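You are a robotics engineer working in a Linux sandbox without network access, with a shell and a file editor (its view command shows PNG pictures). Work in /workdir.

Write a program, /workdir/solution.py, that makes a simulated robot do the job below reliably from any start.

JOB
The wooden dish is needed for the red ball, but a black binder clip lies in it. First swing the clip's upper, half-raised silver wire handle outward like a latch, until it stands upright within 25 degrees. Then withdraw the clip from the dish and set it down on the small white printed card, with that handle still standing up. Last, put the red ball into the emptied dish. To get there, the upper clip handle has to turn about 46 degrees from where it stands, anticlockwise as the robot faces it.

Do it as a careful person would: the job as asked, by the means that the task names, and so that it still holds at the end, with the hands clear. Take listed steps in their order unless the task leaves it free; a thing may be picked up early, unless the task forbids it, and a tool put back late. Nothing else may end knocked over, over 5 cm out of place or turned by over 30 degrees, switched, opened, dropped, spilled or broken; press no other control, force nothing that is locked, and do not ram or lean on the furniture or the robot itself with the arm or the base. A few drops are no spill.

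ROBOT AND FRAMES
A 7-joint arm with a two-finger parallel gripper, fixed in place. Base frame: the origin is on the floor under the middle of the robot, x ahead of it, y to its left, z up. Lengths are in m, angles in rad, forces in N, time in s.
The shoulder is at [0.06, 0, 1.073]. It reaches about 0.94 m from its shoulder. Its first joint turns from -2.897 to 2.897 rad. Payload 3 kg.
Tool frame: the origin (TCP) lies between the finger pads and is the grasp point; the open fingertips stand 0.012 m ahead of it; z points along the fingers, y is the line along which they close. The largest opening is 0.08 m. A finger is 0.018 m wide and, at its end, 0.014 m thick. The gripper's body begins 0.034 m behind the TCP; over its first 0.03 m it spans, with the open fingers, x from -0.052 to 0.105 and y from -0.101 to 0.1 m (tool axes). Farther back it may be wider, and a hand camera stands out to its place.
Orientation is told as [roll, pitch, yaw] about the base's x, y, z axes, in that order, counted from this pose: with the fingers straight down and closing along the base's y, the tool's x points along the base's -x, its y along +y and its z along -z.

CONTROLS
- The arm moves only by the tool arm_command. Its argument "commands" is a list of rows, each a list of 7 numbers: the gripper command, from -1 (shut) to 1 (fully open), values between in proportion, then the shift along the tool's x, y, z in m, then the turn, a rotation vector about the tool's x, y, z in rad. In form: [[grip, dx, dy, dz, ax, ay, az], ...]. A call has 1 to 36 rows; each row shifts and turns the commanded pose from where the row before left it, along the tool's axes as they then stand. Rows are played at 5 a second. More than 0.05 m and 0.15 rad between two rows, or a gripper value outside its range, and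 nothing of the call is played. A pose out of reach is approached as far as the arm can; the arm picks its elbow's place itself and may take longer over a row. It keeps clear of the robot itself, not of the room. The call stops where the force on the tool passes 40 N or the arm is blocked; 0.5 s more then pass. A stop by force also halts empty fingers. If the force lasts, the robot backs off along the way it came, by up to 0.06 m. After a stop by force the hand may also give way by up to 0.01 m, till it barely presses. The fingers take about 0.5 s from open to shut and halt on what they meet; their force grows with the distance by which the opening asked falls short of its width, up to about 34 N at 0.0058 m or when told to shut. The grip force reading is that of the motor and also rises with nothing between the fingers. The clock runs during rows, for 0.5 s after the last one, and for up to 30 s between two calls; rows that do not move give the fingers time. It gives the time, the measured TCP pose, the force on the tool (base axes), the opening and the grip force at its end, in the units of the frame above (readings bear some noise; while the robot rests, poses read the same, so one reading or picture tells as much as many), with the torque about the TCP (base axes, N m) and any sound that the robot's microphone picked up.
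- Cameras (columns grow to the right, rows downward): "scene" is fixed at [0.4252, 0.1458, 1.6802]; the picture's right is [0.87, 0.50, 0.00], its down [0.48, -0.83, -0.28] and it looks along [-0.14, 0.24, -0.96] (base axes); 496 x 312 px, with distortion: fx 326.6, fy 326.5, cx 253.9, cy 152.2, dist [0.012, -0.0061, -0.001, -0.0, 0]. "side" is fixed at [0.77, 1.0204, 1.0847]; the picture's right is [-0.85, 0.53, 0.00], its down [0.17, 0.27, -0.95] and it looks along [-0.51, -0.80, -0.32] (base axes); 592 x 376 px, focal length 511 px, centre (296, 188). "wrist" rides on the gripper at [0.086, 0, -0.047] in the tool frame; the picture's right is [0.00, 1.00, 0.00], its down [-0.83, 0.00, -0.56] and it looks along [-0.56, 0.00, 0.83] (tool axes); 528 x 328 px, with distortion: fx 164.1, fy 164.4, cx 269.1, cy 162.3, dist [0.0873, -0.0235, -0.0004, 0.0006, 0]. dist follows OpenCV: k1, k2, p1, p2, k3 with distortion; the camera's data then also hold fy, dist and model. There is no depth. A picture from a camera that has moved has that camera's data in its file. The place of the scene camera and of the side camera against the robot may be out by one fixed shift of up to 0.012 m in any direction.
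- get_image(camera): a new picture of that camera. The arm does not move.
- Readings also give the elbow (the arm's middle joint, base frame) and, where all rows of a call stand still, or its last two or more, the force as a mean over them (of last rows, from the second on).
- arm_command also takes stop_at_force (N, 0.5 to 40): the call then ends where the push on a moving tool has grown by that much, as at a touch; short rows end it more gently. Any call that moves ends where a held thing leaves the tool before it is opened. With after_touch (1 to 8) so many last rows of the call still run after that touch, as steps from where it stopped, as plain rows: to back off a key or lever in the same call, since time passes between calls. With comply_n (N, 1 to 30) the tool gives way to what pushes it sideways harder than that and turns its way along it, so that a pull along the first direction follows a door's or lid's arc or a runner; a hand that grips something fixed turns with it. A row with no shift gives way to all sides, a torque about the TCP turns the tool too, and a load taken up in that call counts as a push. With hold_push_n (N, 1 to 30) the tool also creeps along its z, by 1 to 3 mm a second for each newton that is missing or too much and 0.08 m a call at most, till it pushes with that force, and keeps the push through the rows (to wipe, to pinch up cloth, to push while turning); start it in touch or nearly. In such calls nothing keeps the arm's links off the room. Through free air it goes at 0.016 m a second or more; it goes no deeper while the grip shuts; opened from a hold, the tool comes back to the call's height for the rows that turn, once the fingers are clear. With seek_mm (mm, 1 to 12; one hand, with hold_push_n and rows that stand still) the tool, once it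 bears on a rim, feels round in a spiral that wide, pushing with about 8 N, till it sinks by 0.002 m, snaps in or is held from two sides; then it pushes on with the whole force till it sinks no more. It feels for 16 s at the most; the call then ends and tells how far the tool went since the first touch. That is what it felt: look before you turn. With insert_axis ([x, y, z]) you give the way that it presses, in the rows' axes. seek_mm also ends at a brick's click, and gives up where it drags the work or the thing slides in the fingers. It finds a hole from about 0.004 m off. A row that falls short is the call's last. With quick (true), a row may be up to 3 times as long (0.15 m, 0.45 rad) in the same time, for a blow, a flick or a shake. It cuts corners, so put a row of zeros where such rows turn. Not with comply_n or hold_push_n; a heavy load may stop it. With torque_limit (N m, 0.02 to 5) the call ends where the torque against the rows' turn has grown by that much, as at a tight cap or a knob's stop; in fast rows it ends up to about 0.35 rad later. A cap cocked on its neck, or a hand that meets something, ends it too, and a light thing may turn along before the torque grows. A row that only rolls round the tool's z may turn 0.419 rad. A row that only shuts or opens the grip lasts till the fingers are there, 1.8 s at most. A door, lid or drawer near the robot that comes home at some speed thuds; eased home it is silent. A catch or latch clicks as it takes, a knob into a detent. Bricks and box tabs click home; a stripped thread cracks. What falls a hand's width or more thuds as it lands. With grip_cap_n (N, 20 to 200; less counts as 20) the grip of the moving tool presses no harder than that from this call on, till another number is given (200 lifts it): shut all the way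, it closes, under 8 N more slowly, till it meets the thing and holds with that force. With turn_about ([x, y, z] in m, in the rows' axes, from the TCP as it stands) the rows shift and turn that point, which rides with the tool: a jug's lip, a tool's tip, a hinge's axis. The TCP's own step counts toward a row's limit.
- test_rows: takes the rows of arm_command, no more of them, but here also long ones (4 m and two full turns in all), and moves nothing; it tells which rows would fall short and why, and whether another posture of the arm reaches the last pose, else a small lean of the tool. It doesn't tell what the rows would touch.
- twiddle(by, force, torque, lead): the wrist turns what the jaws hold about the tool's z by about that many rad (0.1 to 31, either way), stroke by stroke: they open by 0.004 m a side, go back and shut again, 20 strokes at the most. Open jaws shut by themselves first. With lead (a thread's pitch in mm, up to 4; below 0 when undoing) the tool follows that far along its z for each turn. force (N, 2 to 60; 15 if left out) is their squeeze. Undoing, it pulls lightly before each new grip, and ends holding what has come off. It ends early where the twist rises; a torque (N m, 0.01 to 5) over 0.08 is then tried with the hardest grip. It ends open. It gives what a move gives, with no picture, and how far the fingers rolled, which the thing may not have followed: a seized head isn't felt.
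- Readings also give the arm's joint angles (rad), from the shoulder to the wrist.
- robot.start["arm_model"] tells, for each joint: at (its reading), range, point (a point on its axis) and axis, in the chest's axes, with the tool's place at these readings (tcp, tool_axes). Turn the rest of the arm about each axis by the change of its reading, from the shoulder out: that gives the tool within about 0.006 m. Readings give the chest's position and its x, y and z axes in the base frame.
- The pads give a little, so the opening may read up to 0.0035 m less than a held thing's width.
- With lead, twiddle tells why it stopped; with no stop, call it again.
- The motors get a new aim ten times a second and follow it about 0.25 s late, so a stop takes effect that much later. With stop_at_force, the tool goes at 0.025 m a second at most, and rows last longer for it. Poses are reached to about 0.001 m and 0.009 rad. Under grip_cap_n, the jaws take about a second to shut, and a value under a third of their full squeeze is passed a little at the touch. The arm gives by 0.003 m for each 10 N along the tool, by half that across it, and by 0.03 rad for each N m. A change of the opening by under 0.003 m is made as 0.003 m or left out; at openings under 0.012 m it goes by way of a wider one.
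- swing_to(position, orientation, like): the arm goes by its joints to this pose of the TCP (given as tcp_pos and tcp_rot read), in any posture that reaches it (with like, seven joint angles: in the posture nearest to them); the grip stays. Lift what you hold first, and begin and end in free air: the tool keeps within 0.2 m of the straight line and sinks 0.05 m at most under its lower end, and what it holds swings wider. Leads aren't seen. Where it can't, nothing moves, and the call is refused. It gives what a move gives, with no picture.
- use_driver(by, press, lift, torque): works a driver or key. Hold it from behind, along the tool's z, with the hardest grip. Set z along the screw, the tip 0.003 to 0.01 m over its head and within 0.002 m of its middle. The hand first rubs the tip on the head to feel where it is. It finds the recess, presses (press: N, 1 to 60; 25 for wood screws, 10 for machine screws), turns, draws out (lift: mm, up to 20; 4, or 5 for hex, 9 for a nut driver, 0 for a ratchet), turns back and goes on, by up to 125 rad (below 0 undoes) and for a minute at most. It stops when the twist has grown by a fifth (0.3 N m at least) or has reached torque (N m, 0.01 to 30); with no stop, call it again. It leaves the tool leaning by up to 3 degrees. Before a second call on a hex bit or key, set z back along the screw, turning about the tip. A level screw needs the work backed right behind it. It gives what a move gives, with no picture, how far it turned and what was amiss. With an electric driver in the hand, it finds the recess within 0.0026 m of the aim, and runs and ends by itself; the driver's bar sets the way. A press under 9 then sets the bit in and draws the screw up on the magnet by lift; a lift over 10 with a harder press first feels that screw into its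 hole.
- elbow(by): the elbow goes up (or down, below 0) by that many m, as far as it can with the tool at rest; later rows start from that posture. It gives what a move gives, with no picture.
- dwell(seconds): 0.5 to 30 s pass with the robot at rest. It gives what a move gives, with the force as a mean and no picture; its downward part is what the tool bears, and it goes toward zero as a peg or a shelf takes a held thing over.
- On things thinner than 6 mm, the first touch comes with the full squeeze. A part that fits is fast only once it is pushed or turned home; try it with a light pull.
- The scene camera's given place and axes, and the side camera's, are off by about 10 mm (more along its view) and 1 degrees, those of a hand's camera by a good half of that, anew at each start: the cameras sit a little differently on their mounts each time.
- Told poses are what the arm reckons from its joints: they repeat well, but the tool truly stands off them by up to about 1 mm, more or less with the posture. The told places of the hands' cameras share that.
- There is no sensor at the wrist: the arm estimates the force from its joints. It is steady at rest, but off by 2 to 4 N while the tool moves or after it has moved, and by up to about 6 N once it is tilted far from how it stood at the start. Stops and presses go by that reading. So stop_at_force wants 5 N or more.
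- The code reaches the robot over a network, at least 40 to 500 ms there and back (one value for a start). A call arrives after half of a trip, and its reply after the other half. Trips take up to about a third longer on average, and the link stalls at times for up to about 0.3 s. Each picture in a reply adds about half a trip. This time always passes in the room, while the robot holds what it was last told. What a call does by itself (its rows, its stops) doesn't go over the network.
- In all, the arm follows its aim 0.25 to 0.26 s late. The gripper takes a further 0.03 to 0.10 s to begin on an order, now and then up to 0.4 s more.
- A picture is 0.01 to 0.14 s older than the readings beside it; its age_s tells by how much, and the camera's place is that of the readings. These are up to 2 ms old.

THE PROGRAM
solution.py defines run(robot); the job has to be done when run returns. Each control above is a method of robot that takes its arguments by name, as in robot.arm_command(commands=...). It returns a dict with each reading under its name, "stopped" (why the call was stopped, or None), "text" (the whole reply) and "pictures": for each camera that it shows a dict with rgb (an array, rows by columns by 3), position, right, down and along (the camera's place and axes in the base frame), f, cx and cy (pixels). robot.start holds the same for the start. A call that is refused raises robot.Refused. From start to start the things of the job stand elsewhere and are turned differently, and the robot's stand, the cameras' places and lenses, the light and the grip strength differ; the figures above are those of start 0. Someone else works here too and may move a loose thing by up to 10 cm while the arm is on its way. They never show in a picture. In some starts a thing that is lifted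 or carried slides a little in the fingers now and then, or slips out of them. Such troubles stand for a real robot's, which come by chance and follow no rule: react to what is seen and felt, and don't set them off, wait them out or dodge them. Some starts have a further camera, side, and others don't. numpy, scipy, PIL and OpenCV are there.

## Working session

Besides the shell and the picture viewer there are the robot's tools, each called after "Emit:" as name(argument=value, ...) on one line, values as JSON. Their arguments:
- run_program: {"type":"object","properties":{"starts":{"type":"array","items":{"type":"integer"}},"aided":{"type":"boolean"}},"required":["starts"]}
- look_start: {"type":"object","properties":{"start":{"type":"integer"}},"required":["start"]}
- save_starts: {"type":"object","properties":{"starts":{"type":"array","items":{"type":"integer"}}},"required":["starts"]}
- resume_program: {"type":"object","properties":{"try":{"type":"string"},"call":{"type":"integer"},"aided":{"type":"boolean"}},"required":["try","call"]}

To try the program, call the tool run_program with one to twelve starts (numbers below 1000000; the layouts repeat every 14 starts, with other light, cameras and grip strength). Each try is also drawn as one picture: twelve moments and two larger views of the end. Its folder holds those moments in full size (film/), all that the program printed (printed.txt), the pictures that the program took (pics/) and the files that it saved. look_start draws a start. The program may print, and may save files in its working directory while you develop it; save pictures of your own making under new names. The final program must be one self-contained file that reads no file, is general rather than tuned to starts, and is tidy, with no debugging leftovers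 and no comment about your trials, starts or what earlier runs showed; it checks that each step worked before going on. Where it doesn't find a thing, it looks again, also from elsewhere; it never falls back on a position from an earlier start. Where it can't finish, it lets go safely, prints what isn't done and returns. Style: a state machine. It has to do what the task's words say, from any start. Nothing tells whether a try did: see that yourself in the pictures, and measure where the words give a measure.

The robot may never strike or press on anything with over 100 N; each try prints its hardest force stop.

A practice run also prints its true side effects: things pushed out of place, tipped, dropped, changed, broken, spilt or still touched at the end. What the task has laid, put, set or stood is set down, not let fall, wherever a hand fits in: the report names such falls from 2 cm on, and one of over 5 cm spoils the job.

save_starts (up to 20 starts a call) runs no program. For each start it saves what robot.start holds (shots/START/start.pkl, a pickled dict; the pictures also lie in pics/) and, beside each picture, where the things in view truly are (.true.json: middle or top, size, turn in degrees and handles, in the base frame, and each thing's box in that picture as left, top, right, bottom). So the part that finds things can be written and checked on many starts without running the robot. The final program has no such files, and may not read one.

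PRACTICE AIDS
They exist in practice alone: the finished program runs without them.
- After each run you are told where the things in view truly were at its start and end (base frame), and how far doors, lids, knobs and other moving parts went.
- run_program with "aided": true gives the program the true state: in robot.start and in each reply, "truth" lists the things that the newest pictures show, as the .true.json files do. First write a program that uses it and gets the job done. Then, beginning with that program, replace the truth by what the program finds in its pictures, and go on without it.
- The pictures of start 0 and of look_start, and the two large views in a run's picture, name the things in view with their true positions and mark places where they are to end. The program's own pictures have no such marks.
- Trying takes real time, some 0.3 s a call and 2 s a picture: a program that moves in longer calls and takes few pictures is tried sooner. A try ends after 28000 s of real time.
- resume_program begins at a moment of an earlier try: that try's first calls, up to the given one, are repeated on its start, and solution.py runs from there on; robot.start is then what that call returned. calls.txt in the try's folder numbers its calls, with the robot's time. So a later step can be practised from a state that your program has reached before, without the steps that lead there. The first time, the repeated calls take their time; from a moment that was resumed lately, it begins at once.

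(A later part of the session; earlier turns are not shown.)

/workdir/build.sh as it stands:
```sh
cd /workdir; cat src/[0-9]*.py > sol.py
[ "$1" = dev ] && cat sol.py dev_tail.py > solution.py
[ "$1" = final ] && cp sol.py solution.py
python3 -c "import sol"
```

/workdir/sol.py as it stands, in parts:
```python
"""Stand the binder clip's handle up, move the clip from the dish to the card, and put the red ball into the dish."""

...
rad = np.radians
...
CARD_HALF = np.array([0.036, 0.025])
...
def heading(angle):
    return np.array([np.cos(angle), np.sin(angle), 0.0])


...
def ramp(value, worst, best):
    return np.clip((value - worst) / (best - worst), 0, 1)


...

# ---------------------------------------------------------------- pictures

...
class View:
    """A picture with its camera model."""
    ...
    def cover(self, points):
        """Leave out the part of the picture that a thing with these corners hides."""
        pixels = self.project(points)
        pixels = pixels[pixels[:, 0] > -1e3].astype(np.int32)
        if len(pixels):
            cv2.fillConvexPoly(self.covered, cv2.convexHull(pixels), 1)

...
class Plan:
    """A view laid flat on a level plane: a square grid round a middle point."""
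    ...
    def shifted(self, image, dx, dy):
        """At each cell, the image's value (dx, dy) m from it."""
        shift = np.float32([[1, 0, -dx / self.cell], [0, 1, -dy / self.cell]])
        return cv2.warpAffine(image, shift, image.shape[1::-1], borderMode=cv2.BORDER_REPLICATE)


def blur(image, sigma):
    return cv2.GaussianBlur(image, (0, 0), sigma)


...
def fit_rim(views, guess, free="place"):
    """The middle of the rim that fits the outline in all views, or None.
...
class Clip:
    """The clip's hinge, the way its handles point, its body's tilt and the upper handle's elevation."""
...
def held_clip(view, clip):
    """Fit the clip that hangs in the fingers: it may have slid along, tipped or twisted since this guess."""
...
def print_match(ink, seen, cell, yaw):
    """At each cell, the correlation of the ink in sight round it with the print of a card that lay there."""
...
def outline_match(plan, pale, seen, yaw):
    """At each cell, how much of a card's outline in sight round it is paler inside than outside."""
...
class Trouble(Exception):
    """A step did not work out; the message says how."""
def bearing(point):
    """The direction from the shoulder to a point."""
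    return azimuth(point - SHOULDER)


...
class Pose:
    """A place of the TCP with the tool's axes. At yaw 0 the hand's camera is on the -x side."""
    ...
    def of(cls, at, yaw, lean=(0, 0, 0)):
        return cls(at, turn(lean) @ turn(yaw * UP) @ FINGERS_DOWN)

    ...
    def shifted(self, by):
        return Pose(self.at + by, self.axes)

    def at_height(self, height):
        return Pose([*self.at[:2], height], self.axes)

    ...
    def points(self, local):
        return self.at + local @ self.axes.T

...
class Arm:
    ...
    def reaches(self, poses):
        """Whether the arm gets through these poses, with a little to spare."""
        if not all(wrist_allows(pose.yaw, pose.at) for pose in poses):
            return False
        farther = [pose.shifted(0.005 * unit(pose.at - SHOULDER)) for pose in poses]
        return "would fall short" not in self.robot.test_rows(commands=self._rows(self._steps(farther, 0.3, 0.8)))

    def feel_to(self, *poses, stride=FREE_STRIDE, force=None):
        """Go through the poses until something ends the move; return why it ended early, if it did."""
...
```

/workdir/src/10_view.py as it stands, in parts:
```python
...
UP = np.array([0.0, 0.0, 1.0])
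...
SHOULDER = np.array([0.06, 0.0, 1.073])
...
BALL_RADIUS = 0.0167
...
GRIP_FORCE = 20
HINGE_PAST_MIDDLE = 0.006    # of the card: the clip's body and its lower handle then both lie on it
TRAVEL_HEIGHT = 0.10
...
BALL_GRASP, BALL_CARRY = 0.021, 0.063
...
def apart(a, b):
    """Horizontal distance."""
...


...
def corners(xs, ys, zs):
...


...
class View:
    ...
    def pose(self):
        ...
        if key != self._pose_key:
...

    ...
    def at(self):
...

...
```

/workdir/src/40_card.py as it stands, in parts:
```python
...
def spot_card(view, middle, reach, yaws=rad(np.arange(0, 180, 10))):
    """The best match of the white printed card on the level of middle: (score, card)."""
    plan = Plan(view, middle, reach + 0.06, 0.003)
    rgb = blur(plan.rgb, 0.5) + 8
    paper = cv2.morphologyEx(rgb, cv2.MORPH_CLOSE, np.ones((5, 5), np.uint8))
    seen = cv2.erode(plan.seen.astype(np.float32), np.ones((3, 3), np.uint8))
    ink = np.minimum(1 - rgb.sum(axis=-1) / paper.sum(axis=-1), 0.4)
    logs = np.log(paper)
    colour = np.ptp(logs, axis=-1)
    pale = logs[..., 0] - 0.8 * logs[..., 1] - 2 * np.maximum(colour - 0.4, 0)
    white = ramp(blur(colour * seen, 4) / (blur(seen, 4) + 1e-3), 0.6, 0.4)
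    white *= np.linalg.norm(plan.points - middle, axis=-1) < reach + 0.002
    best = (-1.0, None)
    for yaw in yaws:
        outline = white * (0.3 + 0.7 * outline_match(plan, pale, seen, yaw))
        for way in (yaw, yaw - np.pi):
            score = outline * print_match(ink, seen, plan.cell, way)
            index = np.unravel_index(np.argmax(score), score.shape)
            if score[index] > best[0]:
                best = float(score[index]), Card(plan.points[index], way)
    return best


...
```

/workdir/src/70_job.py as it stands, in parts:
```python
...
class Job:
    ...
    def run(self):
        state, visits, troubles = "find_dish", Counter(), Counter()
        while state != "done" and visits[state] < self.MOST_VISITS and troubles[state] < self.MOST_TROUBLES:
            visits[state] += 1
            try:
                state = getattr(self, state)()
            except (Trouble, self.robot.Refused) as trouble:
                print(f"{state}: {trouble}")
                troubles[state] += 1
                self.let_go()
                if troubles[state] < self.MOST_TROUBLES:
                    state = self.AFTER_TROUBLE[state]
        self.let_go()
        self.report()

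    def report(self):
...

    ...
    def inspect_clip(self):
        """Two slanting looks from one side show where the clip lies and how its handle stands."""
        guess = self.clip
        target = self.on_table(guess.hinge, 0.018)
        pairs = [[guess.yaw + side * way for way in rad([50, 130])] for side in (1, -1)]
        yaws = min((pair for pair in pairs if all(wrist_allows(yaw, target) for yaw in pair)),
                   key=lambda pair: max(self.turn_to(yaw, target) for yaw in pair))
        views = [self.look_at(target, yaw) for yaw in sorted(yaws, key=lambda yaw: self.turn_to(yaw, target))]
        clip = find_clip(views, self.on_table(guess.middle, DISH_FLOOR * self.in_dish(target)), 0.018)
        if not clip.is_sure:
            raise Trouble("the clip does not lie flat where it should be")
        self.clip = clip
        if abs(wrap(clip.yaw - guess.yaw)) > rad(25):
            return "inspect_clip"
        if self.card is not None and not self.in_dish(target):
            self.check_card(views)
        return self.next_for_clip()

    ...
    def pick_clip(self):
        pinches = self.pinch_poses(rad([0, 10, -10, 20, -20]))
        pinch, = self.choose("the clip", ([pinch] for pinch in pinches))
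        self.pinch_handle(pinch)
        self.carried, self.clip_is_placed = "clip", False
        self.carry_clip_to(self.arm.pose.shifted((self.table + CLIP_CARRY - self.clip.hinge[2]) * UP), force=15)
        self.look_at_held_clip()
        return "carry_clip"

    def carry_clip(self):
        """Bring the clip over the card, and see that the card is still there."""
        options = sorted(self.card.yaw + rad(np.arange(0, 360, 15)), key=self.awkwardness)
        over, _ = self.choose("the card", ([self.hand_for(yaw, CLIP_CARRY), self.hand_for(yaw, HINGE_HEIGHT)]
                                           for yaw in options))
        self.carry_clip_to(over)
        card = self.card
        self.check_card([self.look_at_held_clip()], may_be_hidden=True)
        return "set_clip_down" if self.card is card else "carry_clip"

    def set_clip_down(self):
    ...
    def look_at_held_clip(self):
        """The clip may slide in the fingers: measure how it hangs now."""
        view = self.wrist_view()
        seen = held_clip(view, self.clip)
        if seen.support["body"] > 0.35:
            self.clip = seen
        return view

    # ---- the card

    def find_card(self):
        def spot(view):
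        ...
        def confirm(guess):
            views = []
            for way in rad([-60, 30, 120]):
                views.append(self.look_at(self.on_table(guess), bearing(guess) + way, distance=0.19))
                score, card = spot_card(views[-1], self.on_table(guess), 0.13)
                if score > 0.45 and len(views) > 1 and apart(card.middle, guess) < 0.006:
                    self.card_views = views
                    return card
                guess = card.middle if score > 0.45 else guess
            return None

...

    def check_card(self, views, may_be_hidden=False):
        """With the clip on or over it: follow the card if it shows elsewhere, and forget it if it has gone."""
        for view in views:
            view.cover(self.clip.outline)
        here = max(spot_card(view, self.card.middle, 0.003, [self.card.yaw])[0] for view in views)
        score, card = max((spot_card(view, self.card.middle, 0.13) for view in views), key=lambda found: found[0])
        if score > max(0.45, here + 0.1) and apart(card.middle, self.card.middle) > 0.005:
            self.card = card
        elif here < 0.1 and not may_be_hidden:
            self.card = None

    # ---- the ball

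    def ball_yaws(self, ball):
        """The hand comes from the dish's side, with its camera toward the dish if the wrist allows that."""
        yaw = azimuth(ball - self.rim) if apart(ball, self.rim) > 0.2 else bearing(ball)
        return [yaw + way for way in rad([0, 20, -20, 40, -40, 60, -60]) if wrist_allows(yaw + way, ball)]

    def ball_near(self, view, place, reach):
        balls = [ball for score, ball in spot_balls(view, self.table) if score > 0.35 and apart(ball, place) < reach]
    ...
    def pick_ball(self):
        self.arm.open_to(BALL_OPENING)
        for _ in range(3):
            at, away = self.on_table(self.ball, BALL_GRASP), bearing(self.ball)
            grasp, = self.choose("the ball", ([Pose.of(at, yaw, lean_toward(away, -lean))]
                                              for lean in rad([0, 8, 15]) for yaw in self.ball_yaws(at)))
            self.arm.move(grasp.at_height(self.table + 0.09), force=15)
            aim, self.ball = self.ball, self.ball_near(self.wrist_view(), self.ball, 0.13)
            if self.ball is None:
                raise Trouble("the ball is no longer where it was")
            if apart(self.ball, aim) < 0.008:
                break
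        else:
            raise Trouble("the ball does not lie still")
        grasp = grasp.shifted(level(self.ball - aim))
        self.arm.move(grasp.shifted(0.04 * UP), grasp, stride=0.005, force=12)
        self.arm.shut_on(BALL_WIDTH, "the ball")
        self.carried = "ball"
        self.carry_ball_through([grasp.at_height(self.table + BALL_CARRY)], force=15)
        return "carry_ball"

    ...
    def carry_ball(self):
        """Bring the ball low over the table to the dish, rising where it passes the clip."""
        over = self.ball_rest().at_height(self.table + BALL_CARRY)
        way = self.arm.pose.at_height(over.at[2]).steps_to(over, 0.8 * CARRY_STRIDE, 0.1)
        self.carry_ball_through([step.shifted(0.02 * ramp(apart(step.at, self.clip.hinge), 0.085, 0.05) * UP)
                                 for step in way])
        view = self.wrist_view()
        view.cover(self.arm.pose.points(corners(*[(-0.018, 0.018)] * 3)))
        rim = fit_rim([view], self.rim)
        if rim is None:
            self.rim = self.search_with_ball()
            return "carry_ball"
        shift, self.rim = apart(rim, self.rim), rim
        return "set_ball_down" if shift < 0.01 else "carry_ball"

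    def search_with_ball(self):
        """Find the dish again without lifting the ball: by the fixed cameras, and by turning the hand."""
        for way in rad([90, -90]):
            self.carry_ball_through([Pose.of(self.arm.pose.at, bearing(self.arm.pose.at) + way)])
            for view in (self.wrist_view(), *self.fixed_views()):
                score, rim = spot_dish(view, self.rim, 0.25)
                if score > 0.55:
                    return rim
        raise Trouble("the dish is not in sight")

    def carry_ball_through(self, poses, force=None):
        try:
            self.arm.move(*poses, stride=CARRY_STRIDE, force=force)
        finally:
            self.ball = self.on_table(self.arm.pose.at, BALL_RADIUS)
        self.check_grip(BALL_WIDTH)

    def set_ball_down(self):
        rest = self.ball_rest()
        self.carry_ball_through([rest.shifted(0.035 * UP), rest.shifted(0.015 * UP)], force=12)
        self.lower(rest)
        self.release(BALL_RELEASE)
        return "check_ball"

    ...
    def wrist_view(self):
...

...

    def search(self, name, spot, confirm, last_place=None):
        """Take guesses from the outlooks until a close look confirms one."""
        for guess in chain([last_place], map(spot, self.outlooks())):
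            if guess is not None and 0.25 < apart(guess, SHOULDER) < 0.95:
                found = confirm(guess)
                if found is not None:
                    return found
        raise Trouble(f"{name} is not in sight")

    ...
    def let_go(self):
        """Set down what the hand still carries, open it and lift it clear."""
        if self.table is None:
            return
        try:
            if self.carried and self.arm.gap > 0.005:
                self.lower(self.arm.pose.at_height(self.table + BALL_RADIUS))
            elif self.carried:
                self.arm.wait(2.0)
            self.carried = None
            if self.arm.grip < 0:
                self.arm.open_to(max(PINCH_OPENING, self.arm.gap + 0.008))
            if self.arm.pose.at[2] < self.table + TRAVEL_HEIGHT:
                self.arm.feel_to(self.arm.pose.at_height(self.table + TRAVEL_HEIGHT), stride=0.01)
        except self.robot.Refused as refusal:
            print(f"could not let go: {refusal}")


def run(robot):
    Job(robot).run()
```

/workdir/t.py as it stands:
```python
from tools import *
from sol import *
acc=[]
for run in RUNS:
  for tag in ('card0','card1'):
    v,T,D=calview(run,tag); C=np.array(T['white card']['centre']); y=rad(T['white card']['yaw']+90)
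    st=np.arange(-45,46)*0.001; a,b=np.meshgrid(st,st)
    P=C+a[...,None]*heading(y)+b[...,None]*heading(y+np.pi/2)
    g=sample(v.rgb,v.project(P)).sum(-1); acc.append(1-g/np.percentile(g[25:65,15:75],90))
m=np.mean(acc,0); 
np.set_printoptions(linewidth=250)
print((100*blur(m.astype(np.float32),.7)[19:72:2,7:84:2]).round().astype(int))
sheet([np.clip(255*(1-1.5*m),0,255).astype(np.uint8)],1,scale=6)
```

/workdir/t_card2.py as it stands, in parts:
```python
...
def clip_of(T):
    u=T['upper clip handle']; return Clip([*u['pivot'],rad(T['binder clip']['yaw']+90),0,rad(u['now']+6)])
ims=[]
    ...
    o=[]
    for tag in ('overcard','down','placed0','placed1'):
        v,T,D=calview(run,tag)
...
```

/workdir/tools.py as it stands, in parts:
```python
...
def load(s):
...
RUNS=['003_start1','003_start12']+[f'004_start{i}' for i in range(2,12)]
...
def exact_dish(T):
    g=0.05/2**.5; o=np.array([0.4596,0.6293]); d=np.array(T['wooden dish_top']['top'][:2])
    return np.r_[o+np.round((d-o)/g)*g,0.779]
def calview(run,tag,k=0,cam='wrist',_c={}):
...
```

```bash
cd /workdir && sed -i 's/linewidth=250/linewidth=250,threshold=100000/' t.py && python3 t.py
```

```text
[[20 17 13 13 13 13 13 13 12 12 12 12 12 12 12 12 12 11 11 12 11 11 11 11 11 11 11 10 11 10 10 10 10 10 10 11 11 12 13]
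 [20 13  4  3  3  3  3  3  3  3  3  3  3  3  3  3  3  3  3  3  3  2  2  2  2  2  2  2  1  2  2  2  2  2  2  3  3  7 13]
 [20 13  3  1  1  1  2  2  1  1  1  1  1  1  1  1  1  1  1  3  5  4  4  4  4  5  5  4  4  3  3  4  4  4  4  2  1  6 12]
 [20 13  3  2  2  1  1  1  1  1  1  1  1  1  1  1  1  1  2  9 14 15 14 14 13 15 14 15 13 13 13 14 15 15 15 11  2  5 12]
 [20 12  3  2  1  1  1  1  1  1  1  1  1  1  1  1  1  1  2 12  9  4  3  3  3  3  3  3  2  2  4 15 24 22 16 14  4  6 12]
 [18 11  3  2  1  1  1  1  1  1  1  1  1  1  1  1  1  1  3 12  9  6  2  1  1  4  5  1  1  3  5 30 49 48 29 15  5  6 12]
 [17 11  3  2  1  1  1  1  1  1  1  1  1  1  1  1  1  1  3 14 11  8  6  3  5  9  8  2  5 13  9 28 51 50 30 15  4  6 12]
 [17 11  3  2  1  1  1  1  1  1  1  1  1  1  1  1  1  1  3 14 11 10  8  5  8 12  9  5 19 25 12 30 51 52 29 15  4  6 12]
 [17 11  3  2  2  1  1  1  1  1  1  1  1  1  1  1  1  1  3 13  9  8  9  9 10  9  7  7 29 32 13 31 52 54 32 14  3  6 12]
 [17 11  3  2  2  2  1  1  1  1  1  1  1  1  1  1  1  1  3 13  9  7 10 10  9  8  6  8 31 34 14 32 50 48 31 15  4  6 12]
 [17 11  5 13 19 16  5  1  1  1  1  1  1  1  1  1  1  1  3 13 10  7 10  9  9  9  7  8 26 25 12 35 50 46 30 15  4  6 12]
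 [17 11  9 35 47 39 13  1  1  1  1  1  1  1  1  1  1  1  3 13  9  8  9 10 10 10  7  6 19 19 11 34 50 44 29 15  4  6 12]
 [17 11  6 17 26 25  8  1  1  1  1  1  1  1  1  1  1  1  3 13  9  9 10 10 10 10  7  2  2  3  4 23 35 35 24 15  4  6 12]
 [17 11  4 17 34 35 18  2  1  1  1  1  1  1  1  1  1  1  3 14 10  9  9 11 10 10  8  2  1  2  2 13 23 21 14 13  4  6 12]
 [17 11  4 20 39 43 25  3  1  1  1  1  1  1  1  1  1  1  3 13  9 10  8 10 10 11  9  4 13 16 10 33 51 48 28 15  3  6 12]
 [17 11  2  5  8 10  5  1  1  1  1  1  1  1  1  1  1  1  3 13  9  9  9 11 10 10  8  5 21 23 10 34 58 54 30 14  4  6 13]
 [17 11  2  1  1  1  1  1  1  1  1  1  1  1  1  1  1  1  3 14 10 10 10 12 11 10  9  4 12 14  9 35 55 54 31 15  4  6 13]
 [17 11  2  1  1  1  1  1  1  1  1  1  1  1  1  1  1  1  3 15  9  9  9 11 10 10  8  8 28 29 13 34 45 46 30 15  4  6 13]
 [17 10  2  1  1  1  1  1  1  1  1  1  1  1  1  1  1  1  3 14  9  9  8  9 10 10  8  7 20 18 10 35 52 48 29 15  4  6 12]
 [16 10  2  1  1  1  1  1  1  1  1  1  1  1  1  1  1  1  3 13  9 10 10  9 10 10  8  7 26 22 10 35 56 51 29 15  3  6 12]
 [16 10  2  1  1  1  1  1  1  1  1  1  1  1  1  1  1  1  3 14 11 10 11 11 10 10  7  4 17 18  9 36 60 54 30 15  4  6 12]
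 [16 10  2  1  1  1  1  1  1  1  1  1  1  1  1  1  1  1  3 14 10  9 10 10 10 10  8  2  3  3  5 31 53 49 28 15  4  6 12]
 [16 10  2  1  1  1  1  1  1  1  1  1  1  1  1  1  1  1  3 14 12  8  8  8  8  9  9  7  6  6  6 16 23 23 19 14  4  6 12]
 [16 10  2  1  1  1  1  1  1  1  1  1  1  1  1  1  1  1  2  7 15 14 14 14 13 14 14 14 13 13 13 14 14 14 12  8  2  6 12]
 [16 10  2  1  1  1  2  1  1  1  1  1  2  2  2  1  1  1  1  2  2  2  3  3  3  3  3  3  3  3  3  3  3  3  2  2  1  6 12]
 [16 12  6  6  6  5  5  6  5  5  5  5  6  5  5  5  5  5  5  5  5  5  5  5  5  5  5  4  4  4  4  4  4  4  4  4  4  8 12]
 [17 16 15 15 15 15 15 15 15 15 15 15 16 15 15 15 15 15 15 15 15 14 14 14 14 14 13 13 13 13 12 12 12 12 12 12 12 12 13]]
```

```bash
cd /workdir && cat > t_card3.py <<'EOF'
from tools import *
import sol
from sol import *
def match(ink, seen, cell, yaw, grow, PR, eps):
    steps = np.arange(-round(0.05 / cell), round(0.05 / cell) + 1) * cell
    x, y = np.meshgrid(steps, steps)
    along, across = x * np.cos(yaw) + y * np.sin(yaw), y * np.cos(yaw) - x * np.sin(yaw)
    def patch(start, end, half):
        inside = np.minimum(np.minimum(along - start, end - along), half - abs(across))
        return ramp(inside, -0.003, 0.003).astype(np.float32)
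    area = patch(-CARD_HALF[0] - grow, CARD_HALF[0] + grow, CARD_HALF[1] + grow)
    area /= area.sum()
    pattern = sum(darkness * patch(*where) for *where, darkness in PR)
    share = np.maximum(cv2.filter2D(seen, -1, area), 0.05)
    def mean(ink_power, pattern_power):
        return cv2.filter2D(seen * ink ** ink_power, -1, area * pattern ** pattern_power) / share
    ink_mean, pattern_mean = mean(1, 0), mean(0, 1)
    spreads = (abs(mean(2, 0) - ink_mean ** 2) + eps) * (abs(mean(0, 2) - pattern_mean ** 2) + 0.0002)
    return np.maximum(mean(1, 1) - ink_mean * pattern_mean, 0) / np.sqrt(spreads) * ramp(share, 0.1, 0.7)
PR2=((0.0, 0.033, 0.0205, 0.10), (0.0235, 0.031, 0.018, 0.40),(0.0165, 0.0205, 0.014, 0.12), (-0.033, -0.026, 0.005, 0.35))
def parts(view, middle, reach, yaws=rad(np.arange(0,180,10))):
    plan = Plan(view, middle, reach + 0.06, 0.003)
    rgb = blur(plan.rgb, 0.5) + 8
    paper = cv2.morphologyEx(rgb, cv2.MORPH_CLOSE, np.ones((5, 5), np.uint8))
    seen = cv2.erode(plan.seen.astype(np.float32), np.ones((3, 3), np.uint8))
    ink = np.minimum(1 - rgb.sum(axis=-1) / paper.sum(axis=-1), 0.4)
    lum = -np.log(rgb.sum(-1)/300)
    logs = np.log(paper); colour = np.ptp(logs, axis=-1)
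    pale = logs[..., 0] - 0.8 * logs[..., 1] - 2 * np.maximum(colour - 0.4, 0)
    white = ramp(blur(colour * seen, 4) / (blur(seen, 4) + 1e-3), 0.6, 0.4)
    white *= np.linalg.norm(plan.points - middle, axis=-1) < reach + 0.002
    P=[];O=[];L=[];M=[]
    for yaw in yaws:
        o=outline_match(plan,pale,seen,yaw)
        for way in (yaw,yaw-np.pi):
            P.append(print_match(ink,seen,plan.cell,way)); O.append(o); L.append(match(lum,seen,plan.cell,way,-0.002,PR2,0.0004))
            M.append(ramp(plan.shifted(ink,*(-0.0295*heading(way))[:2]),0.02,0.10))
    return np.array(P),np.array(O),np.array(L),np.array(M),white,plan.points
F={'old':lambda P,O,L,M:P*(.3+.7*O),'L':lambda P,O,L,M:L*(.3+.7*O),'PL':lambda P,O,L,M:P*L*(.5+.5*O),'sPL':lambda P,O,L,M:np.sqrt(P*L)*(.3+.7*O),'M':lambda P,O,L,M:P*(.4+.6*O)*(.5+.5*M),'PLM':lambda P,O,L,M:np.sqrt(P*L)*(.4+.6*O)*(.5+.5*M)}
res={}
def go(kind,v,C,mid,reach,r):
    P,O,L,M,W,pts=parts(v,mid,reach); d=np.linalg.norm(pts-C,axis=-1)
    for k,f in F.items():
        S=(f(P,O,L,M)*W).max(axis=0); res.setdefault((kind,k),[]).append((S[d<r].max(),S[d>r+0.02].max()))
for s in range(14):
    d,T=load(s); D=np.array(T['wooden dish_top']['top']); D[2]=.75
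    for c in ('scene','side'): go('fixed',View(d['pictures'][c]),np.array(T['white card']['centre']),D,.55,.04)
for run in RUNS:
    for tag in ('card0','card1'):
        v,T,D=calview(run,tag); C=np.array(T['white card']['centre']); go('wrist',v,C,C,.13,.006)
    for tag in ('overcard','placed0','placed1'):
      v,T,D=calview(run,tag); C=np.array(T['white card']['centre'])
      u=T['upper clip handle']; v.cover(Clip([*u['pivot'],rad(T['binder clip']['yaw']+90),0,rad(u['now']+6)]).outline); go(tag[:4],v,C,C,.13,.006)
for k,r in res.items():
    r=np.array(r); print(k,np.sort(r[:,0])[:5],np.sort(r[:,1])[-4:],'min gap',(r[:,0]-r[:,1]).min().round(2))
EOF
python3 t_card3.py
```

```text
('fixed', 'old') [0.76 0.78 0.79 0.81 0.82] [0.5  0.51 0.52 0.53] min gap 0.23
('fixed', 'L') [0.69 0.72 0.77 0.77 0.79] [0.62 0.63 0.65 0.66] min gap 0.1
('fixed', 'PL') [0.53 0.6  0.6  0.62 0.63] [0.4  0.41 0.42 0.42] min gap 0.11
('fixed', 'sPL') [0.73 0.75 0.78 0.79 0.8 ] [0.53 0.53 0.53 0.55] min gap 0.17
('fixed', 'M') [0.72 0.75 0.78 0.8  0.82] [0.47 0.47 0.48 0.48] min gap 0.3
('fixed', 'PLM') [0.68 0.7  0.76 0.78 0.8 ] [0.46 0.49 0.49 0.54] min gap 0.24
('wrist', 'old') [0.52 0.59 0.68 0.69 0.69] [0.44 0.46 0.47 0.47] min gap 0.16
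('wrist', 'L') [0.51 0.6  0.67 0.7  0.71] [0.51 0.51 0.53 0.64] min gap -0.04
('wrist', 'PL') [0.49 0.54 0.55 0.56 0.57] [0.32 0.38 0.41 0.43] min gap 0.16
('wrist', 'sPL') [0.51 0.59 0.68 0.69 0.7 ] [0.42 0.46 0.47 0.48] min gap 0.12
('wrist', 'M') [0.56 0.63 0.69 0.71 0.71] [0.36 0.39 0.4  0.44] min gap 0.23
('wrist', 'PLM') [0.56 0.63 0.7  0.7  0.71] [0.37 0.37 0.43 0.43] min gap 0.2
('over', 'old') [0.56 0.58 0.59 0.73 0.73] [0.41 0.43 0.45 0.48] min gap 0.08
('over', 'L') [0.47 0.56 0.64 0.66 0.71] [0.54 0.54 0.55 0.55] min gap -0.07
('over', 'PL') [0.34 0.38 0.41 0.49 0.57] [0.35 0.37 0.38 0.43] min gap -0.04
('over', 'sPL') [0.51 0.58 0.61 0.69 0.75] [0.42 0.49 0.49 0.51] min gap 0.01
('over', 'M') [0.58 0.59 0.59 0.72 0.73] [0.31 0.31 0.36 0.36] min gap 0.22
('over', 'PLM') [0.54 0.58 0.61 0.68 0.75] [0.36 0.36 0.38 0.39] min gap 0.18
('plac', 'old') [0.27 0.36 0.36 0.42 0.45] [0.46 0.47 0.48 0.49] min gap -0.04
('plac', 'L') [0.13 0.16 0.17 0.17 0.2 ] [0.54 0.54 0.57 0.57] min gap -0.41
('plac', 'PL') [0.05 0.06 0.07 0.09 0.1 ] [0.36 0.37 0.38 0.45] min gap -0.35
('plac', 'sPL') [0.21 0.22 0.23 0.29 0.29] [0.44 0.46 0.5  0.53] min gap -0.22
('plac', 'M') [0.26 0.37 0.37 0.43 0.46] [0.33 0.37 0.38 0.43] min gap 0.02
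('plac', 'PLM') [0.21 0.23 0.23 0.24 0.3 ] [0.39 0.4  0.43 0.44] min gap -0.18
```

```bash
cd /workdir && python3 - <<'EOF'
p='src/40_card.py'; s=open(p).read()
s=s.replace('''        outline = white * (0.3 + 0.7 * outline_match(plan, pale, seen, yaw))
        for way in (yaw, yaw - np.pi):
            score = outline * print_match(ink, seen, plan.cell, way)
''','''        outline = white * (0.4 + 0.6 * outline_match(plan, pale, seen, yaw))
        for way in (yaw, yaw - np.pi):
            number = ramp(plan.shifted(ink, *(CARD_NUMBER_AT * heading(way))[:2]), -0.06, 0.1)
            score = outline * np.maximum(number, 0.5) * print_match(ink, seen, plan.cell, way)
''')
open(p,'w').write(s)
p='src/10_view.py'; s=open(p).read()
s=s.replace('''(-0.033, -0.026, 0.005, 0.35))
''','''(-0.033, -0.026, 0.005, 0.35))
CARD_NUMBER_AT = -0.0295
''')
s=s.replace("HINGE_PAST_MIDDLE = 0.006 ","HINGE_PAST_MIDDLE = 0.007 ")
open(p,'w').write(s)

p='src/70_job.py'; s=open(p).read()
s=s.replace('''        card = self.card
        self.check_card([self.look_at_held_clip()], may_be_hidden=True)
        return "set_clip_down" if self.card is card else "carry_clip"
''','''        self.look_at_held_clip()
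        for view in self.looks_while_carrying(self.carry_clip_to):
            card = self.card_beside_clip([view], 0.4)
            if card is not None:
                is_there, self.card = card is self.card, card
                return "set_clip_down" if is_there else "carry_clip"
        raise Trouble("the card is no longer in sight")
''')
a=s.index('    def check_card'); b=s.index('    # ---- the ball')
s=s[:a]+'''    def card_beside_clip(self, views, least):
        """With the clip on or over it: the card as known if it still shows there, else where it shows, else None."""
        for view in views:
            view.cover(self.clip.outline)
        here = max(spot_card(view, self.card.middle, 0.003, [self.card.yaw])[0] for view in views)
        score, card = max((spot_card(view, self.card.middle, 0.14) for view in views), key=lambda found: found[0])
        if score > max(0.48, here + 0.1):
            return card
        return self.card if here > least else None

'''+s[b:]
s=s.replace('''            self.check_card(views)
''','''            self.card = self.card_beside_clip(views, 0.22)
''')
s=s.replace('''        if seen.support["body"] > 0.35:
            self.clip = seen
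        return view
''','''        has_slid = np.linalg.norm(seen.hinge - self.clip.hinge) > 0.0035 or abs(seen.tilt - self.clip.tilt) > rad(6)
        if has_slid and seen.support["body"] > 0.35:
            self.clip = seen
''').replace('''        view = self.wrist_view()
        seen = held_clip(view, self.clip)
''','''        seen = held_clip(self.wrist_view(), self.clip)
''')
a=s.index('    def search_with_ball'); b=s.index('    def carry_ball_through')
s=s[:a]+s[b:]
s=s.replace('''        view = self.wrist_view()
        view.cover(self.arm.pose.points(corners(*[(-0.018, 0.018)] * 3)))
        rim = fit_rim([view], self.rim)
        if rim is None:
            self.rim = self.search_with_ball()
            return "carry_ball"
        shift, self.rim = apart(rim, self.rim), rim
        return "set_ball_down" if shift < 0.01 else "carry_ball"
''','''        for view in self.looks_while_carrying(self.carry_ball_through):
            view.cover(self.arm.pose.points(corners(*[(-BALL_RADIUS, BALL_RADIUS)] * 3)))
            rim = fit_rim([view], self.rim)
            if rim is not None:
                shift, self.rim = apart(rim, self.rim), rim
                return "set_ball_down" if shift < 0.01 else "carry_ball"
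        raise Trouble("the dish is no longer in sight")
''')
s=s.replace('''    def carry_ball_through(self, poses, force=None):''','''    def carry_ball_through(self, *poses, force=None):''')
s=s.replace("self.carry_ball_through([grasp.at_height(self.table + BALL_CARRY)], force=15)","self.carry_ball_through(grasp.at_height(self.table + BALL_CARRY), force=15)")
s=s.replace('''self.carry_ball_through([step.shifted(0.02 * ramp(apart(step.at, self.clip.hinge), 0.085, 0.05) * UP)
                                 for step in way])''','''self.carry_ball_through(*(step.shifted(0.02 * ramp(apart(step.at, self.clip.hinge), 0.085, 0.05) * UP)
                                  for step in way))''')
s=s.replace("self.carry_ball_through([rest.shifted(0.035 * UP), rest.shifted(0.015 * UP)], force=12)","self.carry_ball_through(rest.shifted(0.035 * UP), rest.shifted(0.015 * UP), force=12)")
s=s.replace('''    def search(self, name''','''    def looks_while_carrying(self, carry_to):
        """Pictures of what lies round the hand, which turns on the spot between them."""
        yield self.wrist_view()
        here = self.arm.pose
        for way in rad([70, -70, 140, -140]):
            turned = Pose.of(here.at, here.yaw + way, here.lean)
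            if self.arm.reaches([turned]):
                carry_to(turned)
                yield self.wrist_view()

    def search(self, name''')
s=s.replace('''        self.let_go()
        self.report()
''','''        self.let_go()
        self.withdraw()
        self.report()
''')
s=s.replace('''            print(f"could not let go: {refusal}")
''','''            print(f"could not let go: {refusal}")

    def withdraw(self):
        """Raise the hand well clear of everything."""
        here = self.arm.pose
        inward = -0.05 * heading(bearing(here.at)) * (apart(here.at, SHOULDER) > 0.55)
        try:
            self.arm.feel_to(here.at_height(max(here.at[2], self.home.at[2])).shifted(inward))
        except self.robot.Refused as refusal:
            print(f"could not withdraw: {refusal}")
''')
s=s.replace("if score > 0.45 and len(views) > 1","if score > 0.46 and len(views) > 1").replace("guess = card.middle if score > 0.45 else guess","guess = card.middle if score > 0.46 else guess")
open(p,'w').write(s)
EOF
sh build.sh dev; python3 t_card2.py body | cut -c1-170
```

```text
start1 over h0.60 n0.09 g0.59( 0) f0.32 | down h0.33 n0.08 g0.32( 0) f0.37 | plac h0.60 n0.09 g0.61( 0) f0.34 | plac h0.38 n0.08 g0.37( 0) f0.43
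start12 over h0.75 n0.10 g0.79( 3) f0.34 | down h0.23 n0.07 g0.36(64) f0.37 | plac h0.47 n0.29 g0.47( 0) f0.31 | plac h0.46 n0.21 g0.47( 0) f0.32
start2 over h0.58 n0.09 g0.58( 0) f0.28 | down h0.24 n0.11 g0.41(41) f0.30 | plac h0.53 n0.12 g0.53( 0) f0.30 | plac h0.58 n0.09 g0.58( 0) f0.27
start3 over h0.79 n0.16 g0.79( 0) f0.14 | down h0.46 n0.13 g0.46( 4) f0.21 | plac h0.60 n0.12 g0.59( 0) f0.26 | plac h0.49 n0.23 g0.48( 4) f0.20
start4 over h0.82 n0.08 g0.80( 0) f0.23 | down h0.45 n0.09 g0.44( 0) f0.18 | plac h0.62 n0.11 g0.60( 0) f0.25 | plac h0.40 n0.16 g0.37( 0) f0.24
start5 over h0.74 n0.18 g0.72( 3) f0.24 | down h0.34 n0.09 g0.30( 3) f0.17 | plac h0.53 n0.11 g0.52( 0) f0.28 | plac h0.32 n0.10 g0.28(21) f0.21
start6 over h0.73 n0.10 g0.73( 0) f0.37 | down h0.27 n0.16 g0.29( 6) f0.21 | plac h0.49 n0.13 g0.49( 0) f0.30 | plac h0.49 n0.13 g0.50( 0) f0.37
start7 over h0.83 n0.24 g0.83( 0) f0.27 | down h0.36 n0.08 g0.36( 3) f0.27 | plac h0.59 n0.18 g0.59( 0) f0.28 | plac h0.56 n0.24 g0.56( 0) f0.30
start8 over h0.85 n0.09 g0.84( 0) f0.29 | down h0.46 n0.09 g0.45( 0) f0.22 | plac h0.64 n0.11 g0.63( 0) f0.18 | plac h0.45 n0.12 g0.43( 0) f0.22
start9 over h0.79 n0.12 g0.76( 0) f0.31 | down h0.42 n0.08 g0.45(31) f0.32 | plac h0.55 n0.08 g0.53( 0) f0.38 | plac h0.47 n0.16 g0.46( 3) f0.25
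start10 over h0.81 n0.11 g0.81( 0) f0.31 | down h0.47 n0.17 g0.46( 3) f0.40 | plac h0.56 n0.27 g0.56( 0) f0.28 | plac h0.58 n0.17 g0.58( 0) f0.22
start11 over h0.63 n0.10 g0.59( 0) f0.24 | down h0.23 n0.06 g0.56(105) f0.56 | plac h0.54 n0.16 g0.51( 0) f0.30 | plac h0.58 n0.16 g0.52( 0) f0.22
```

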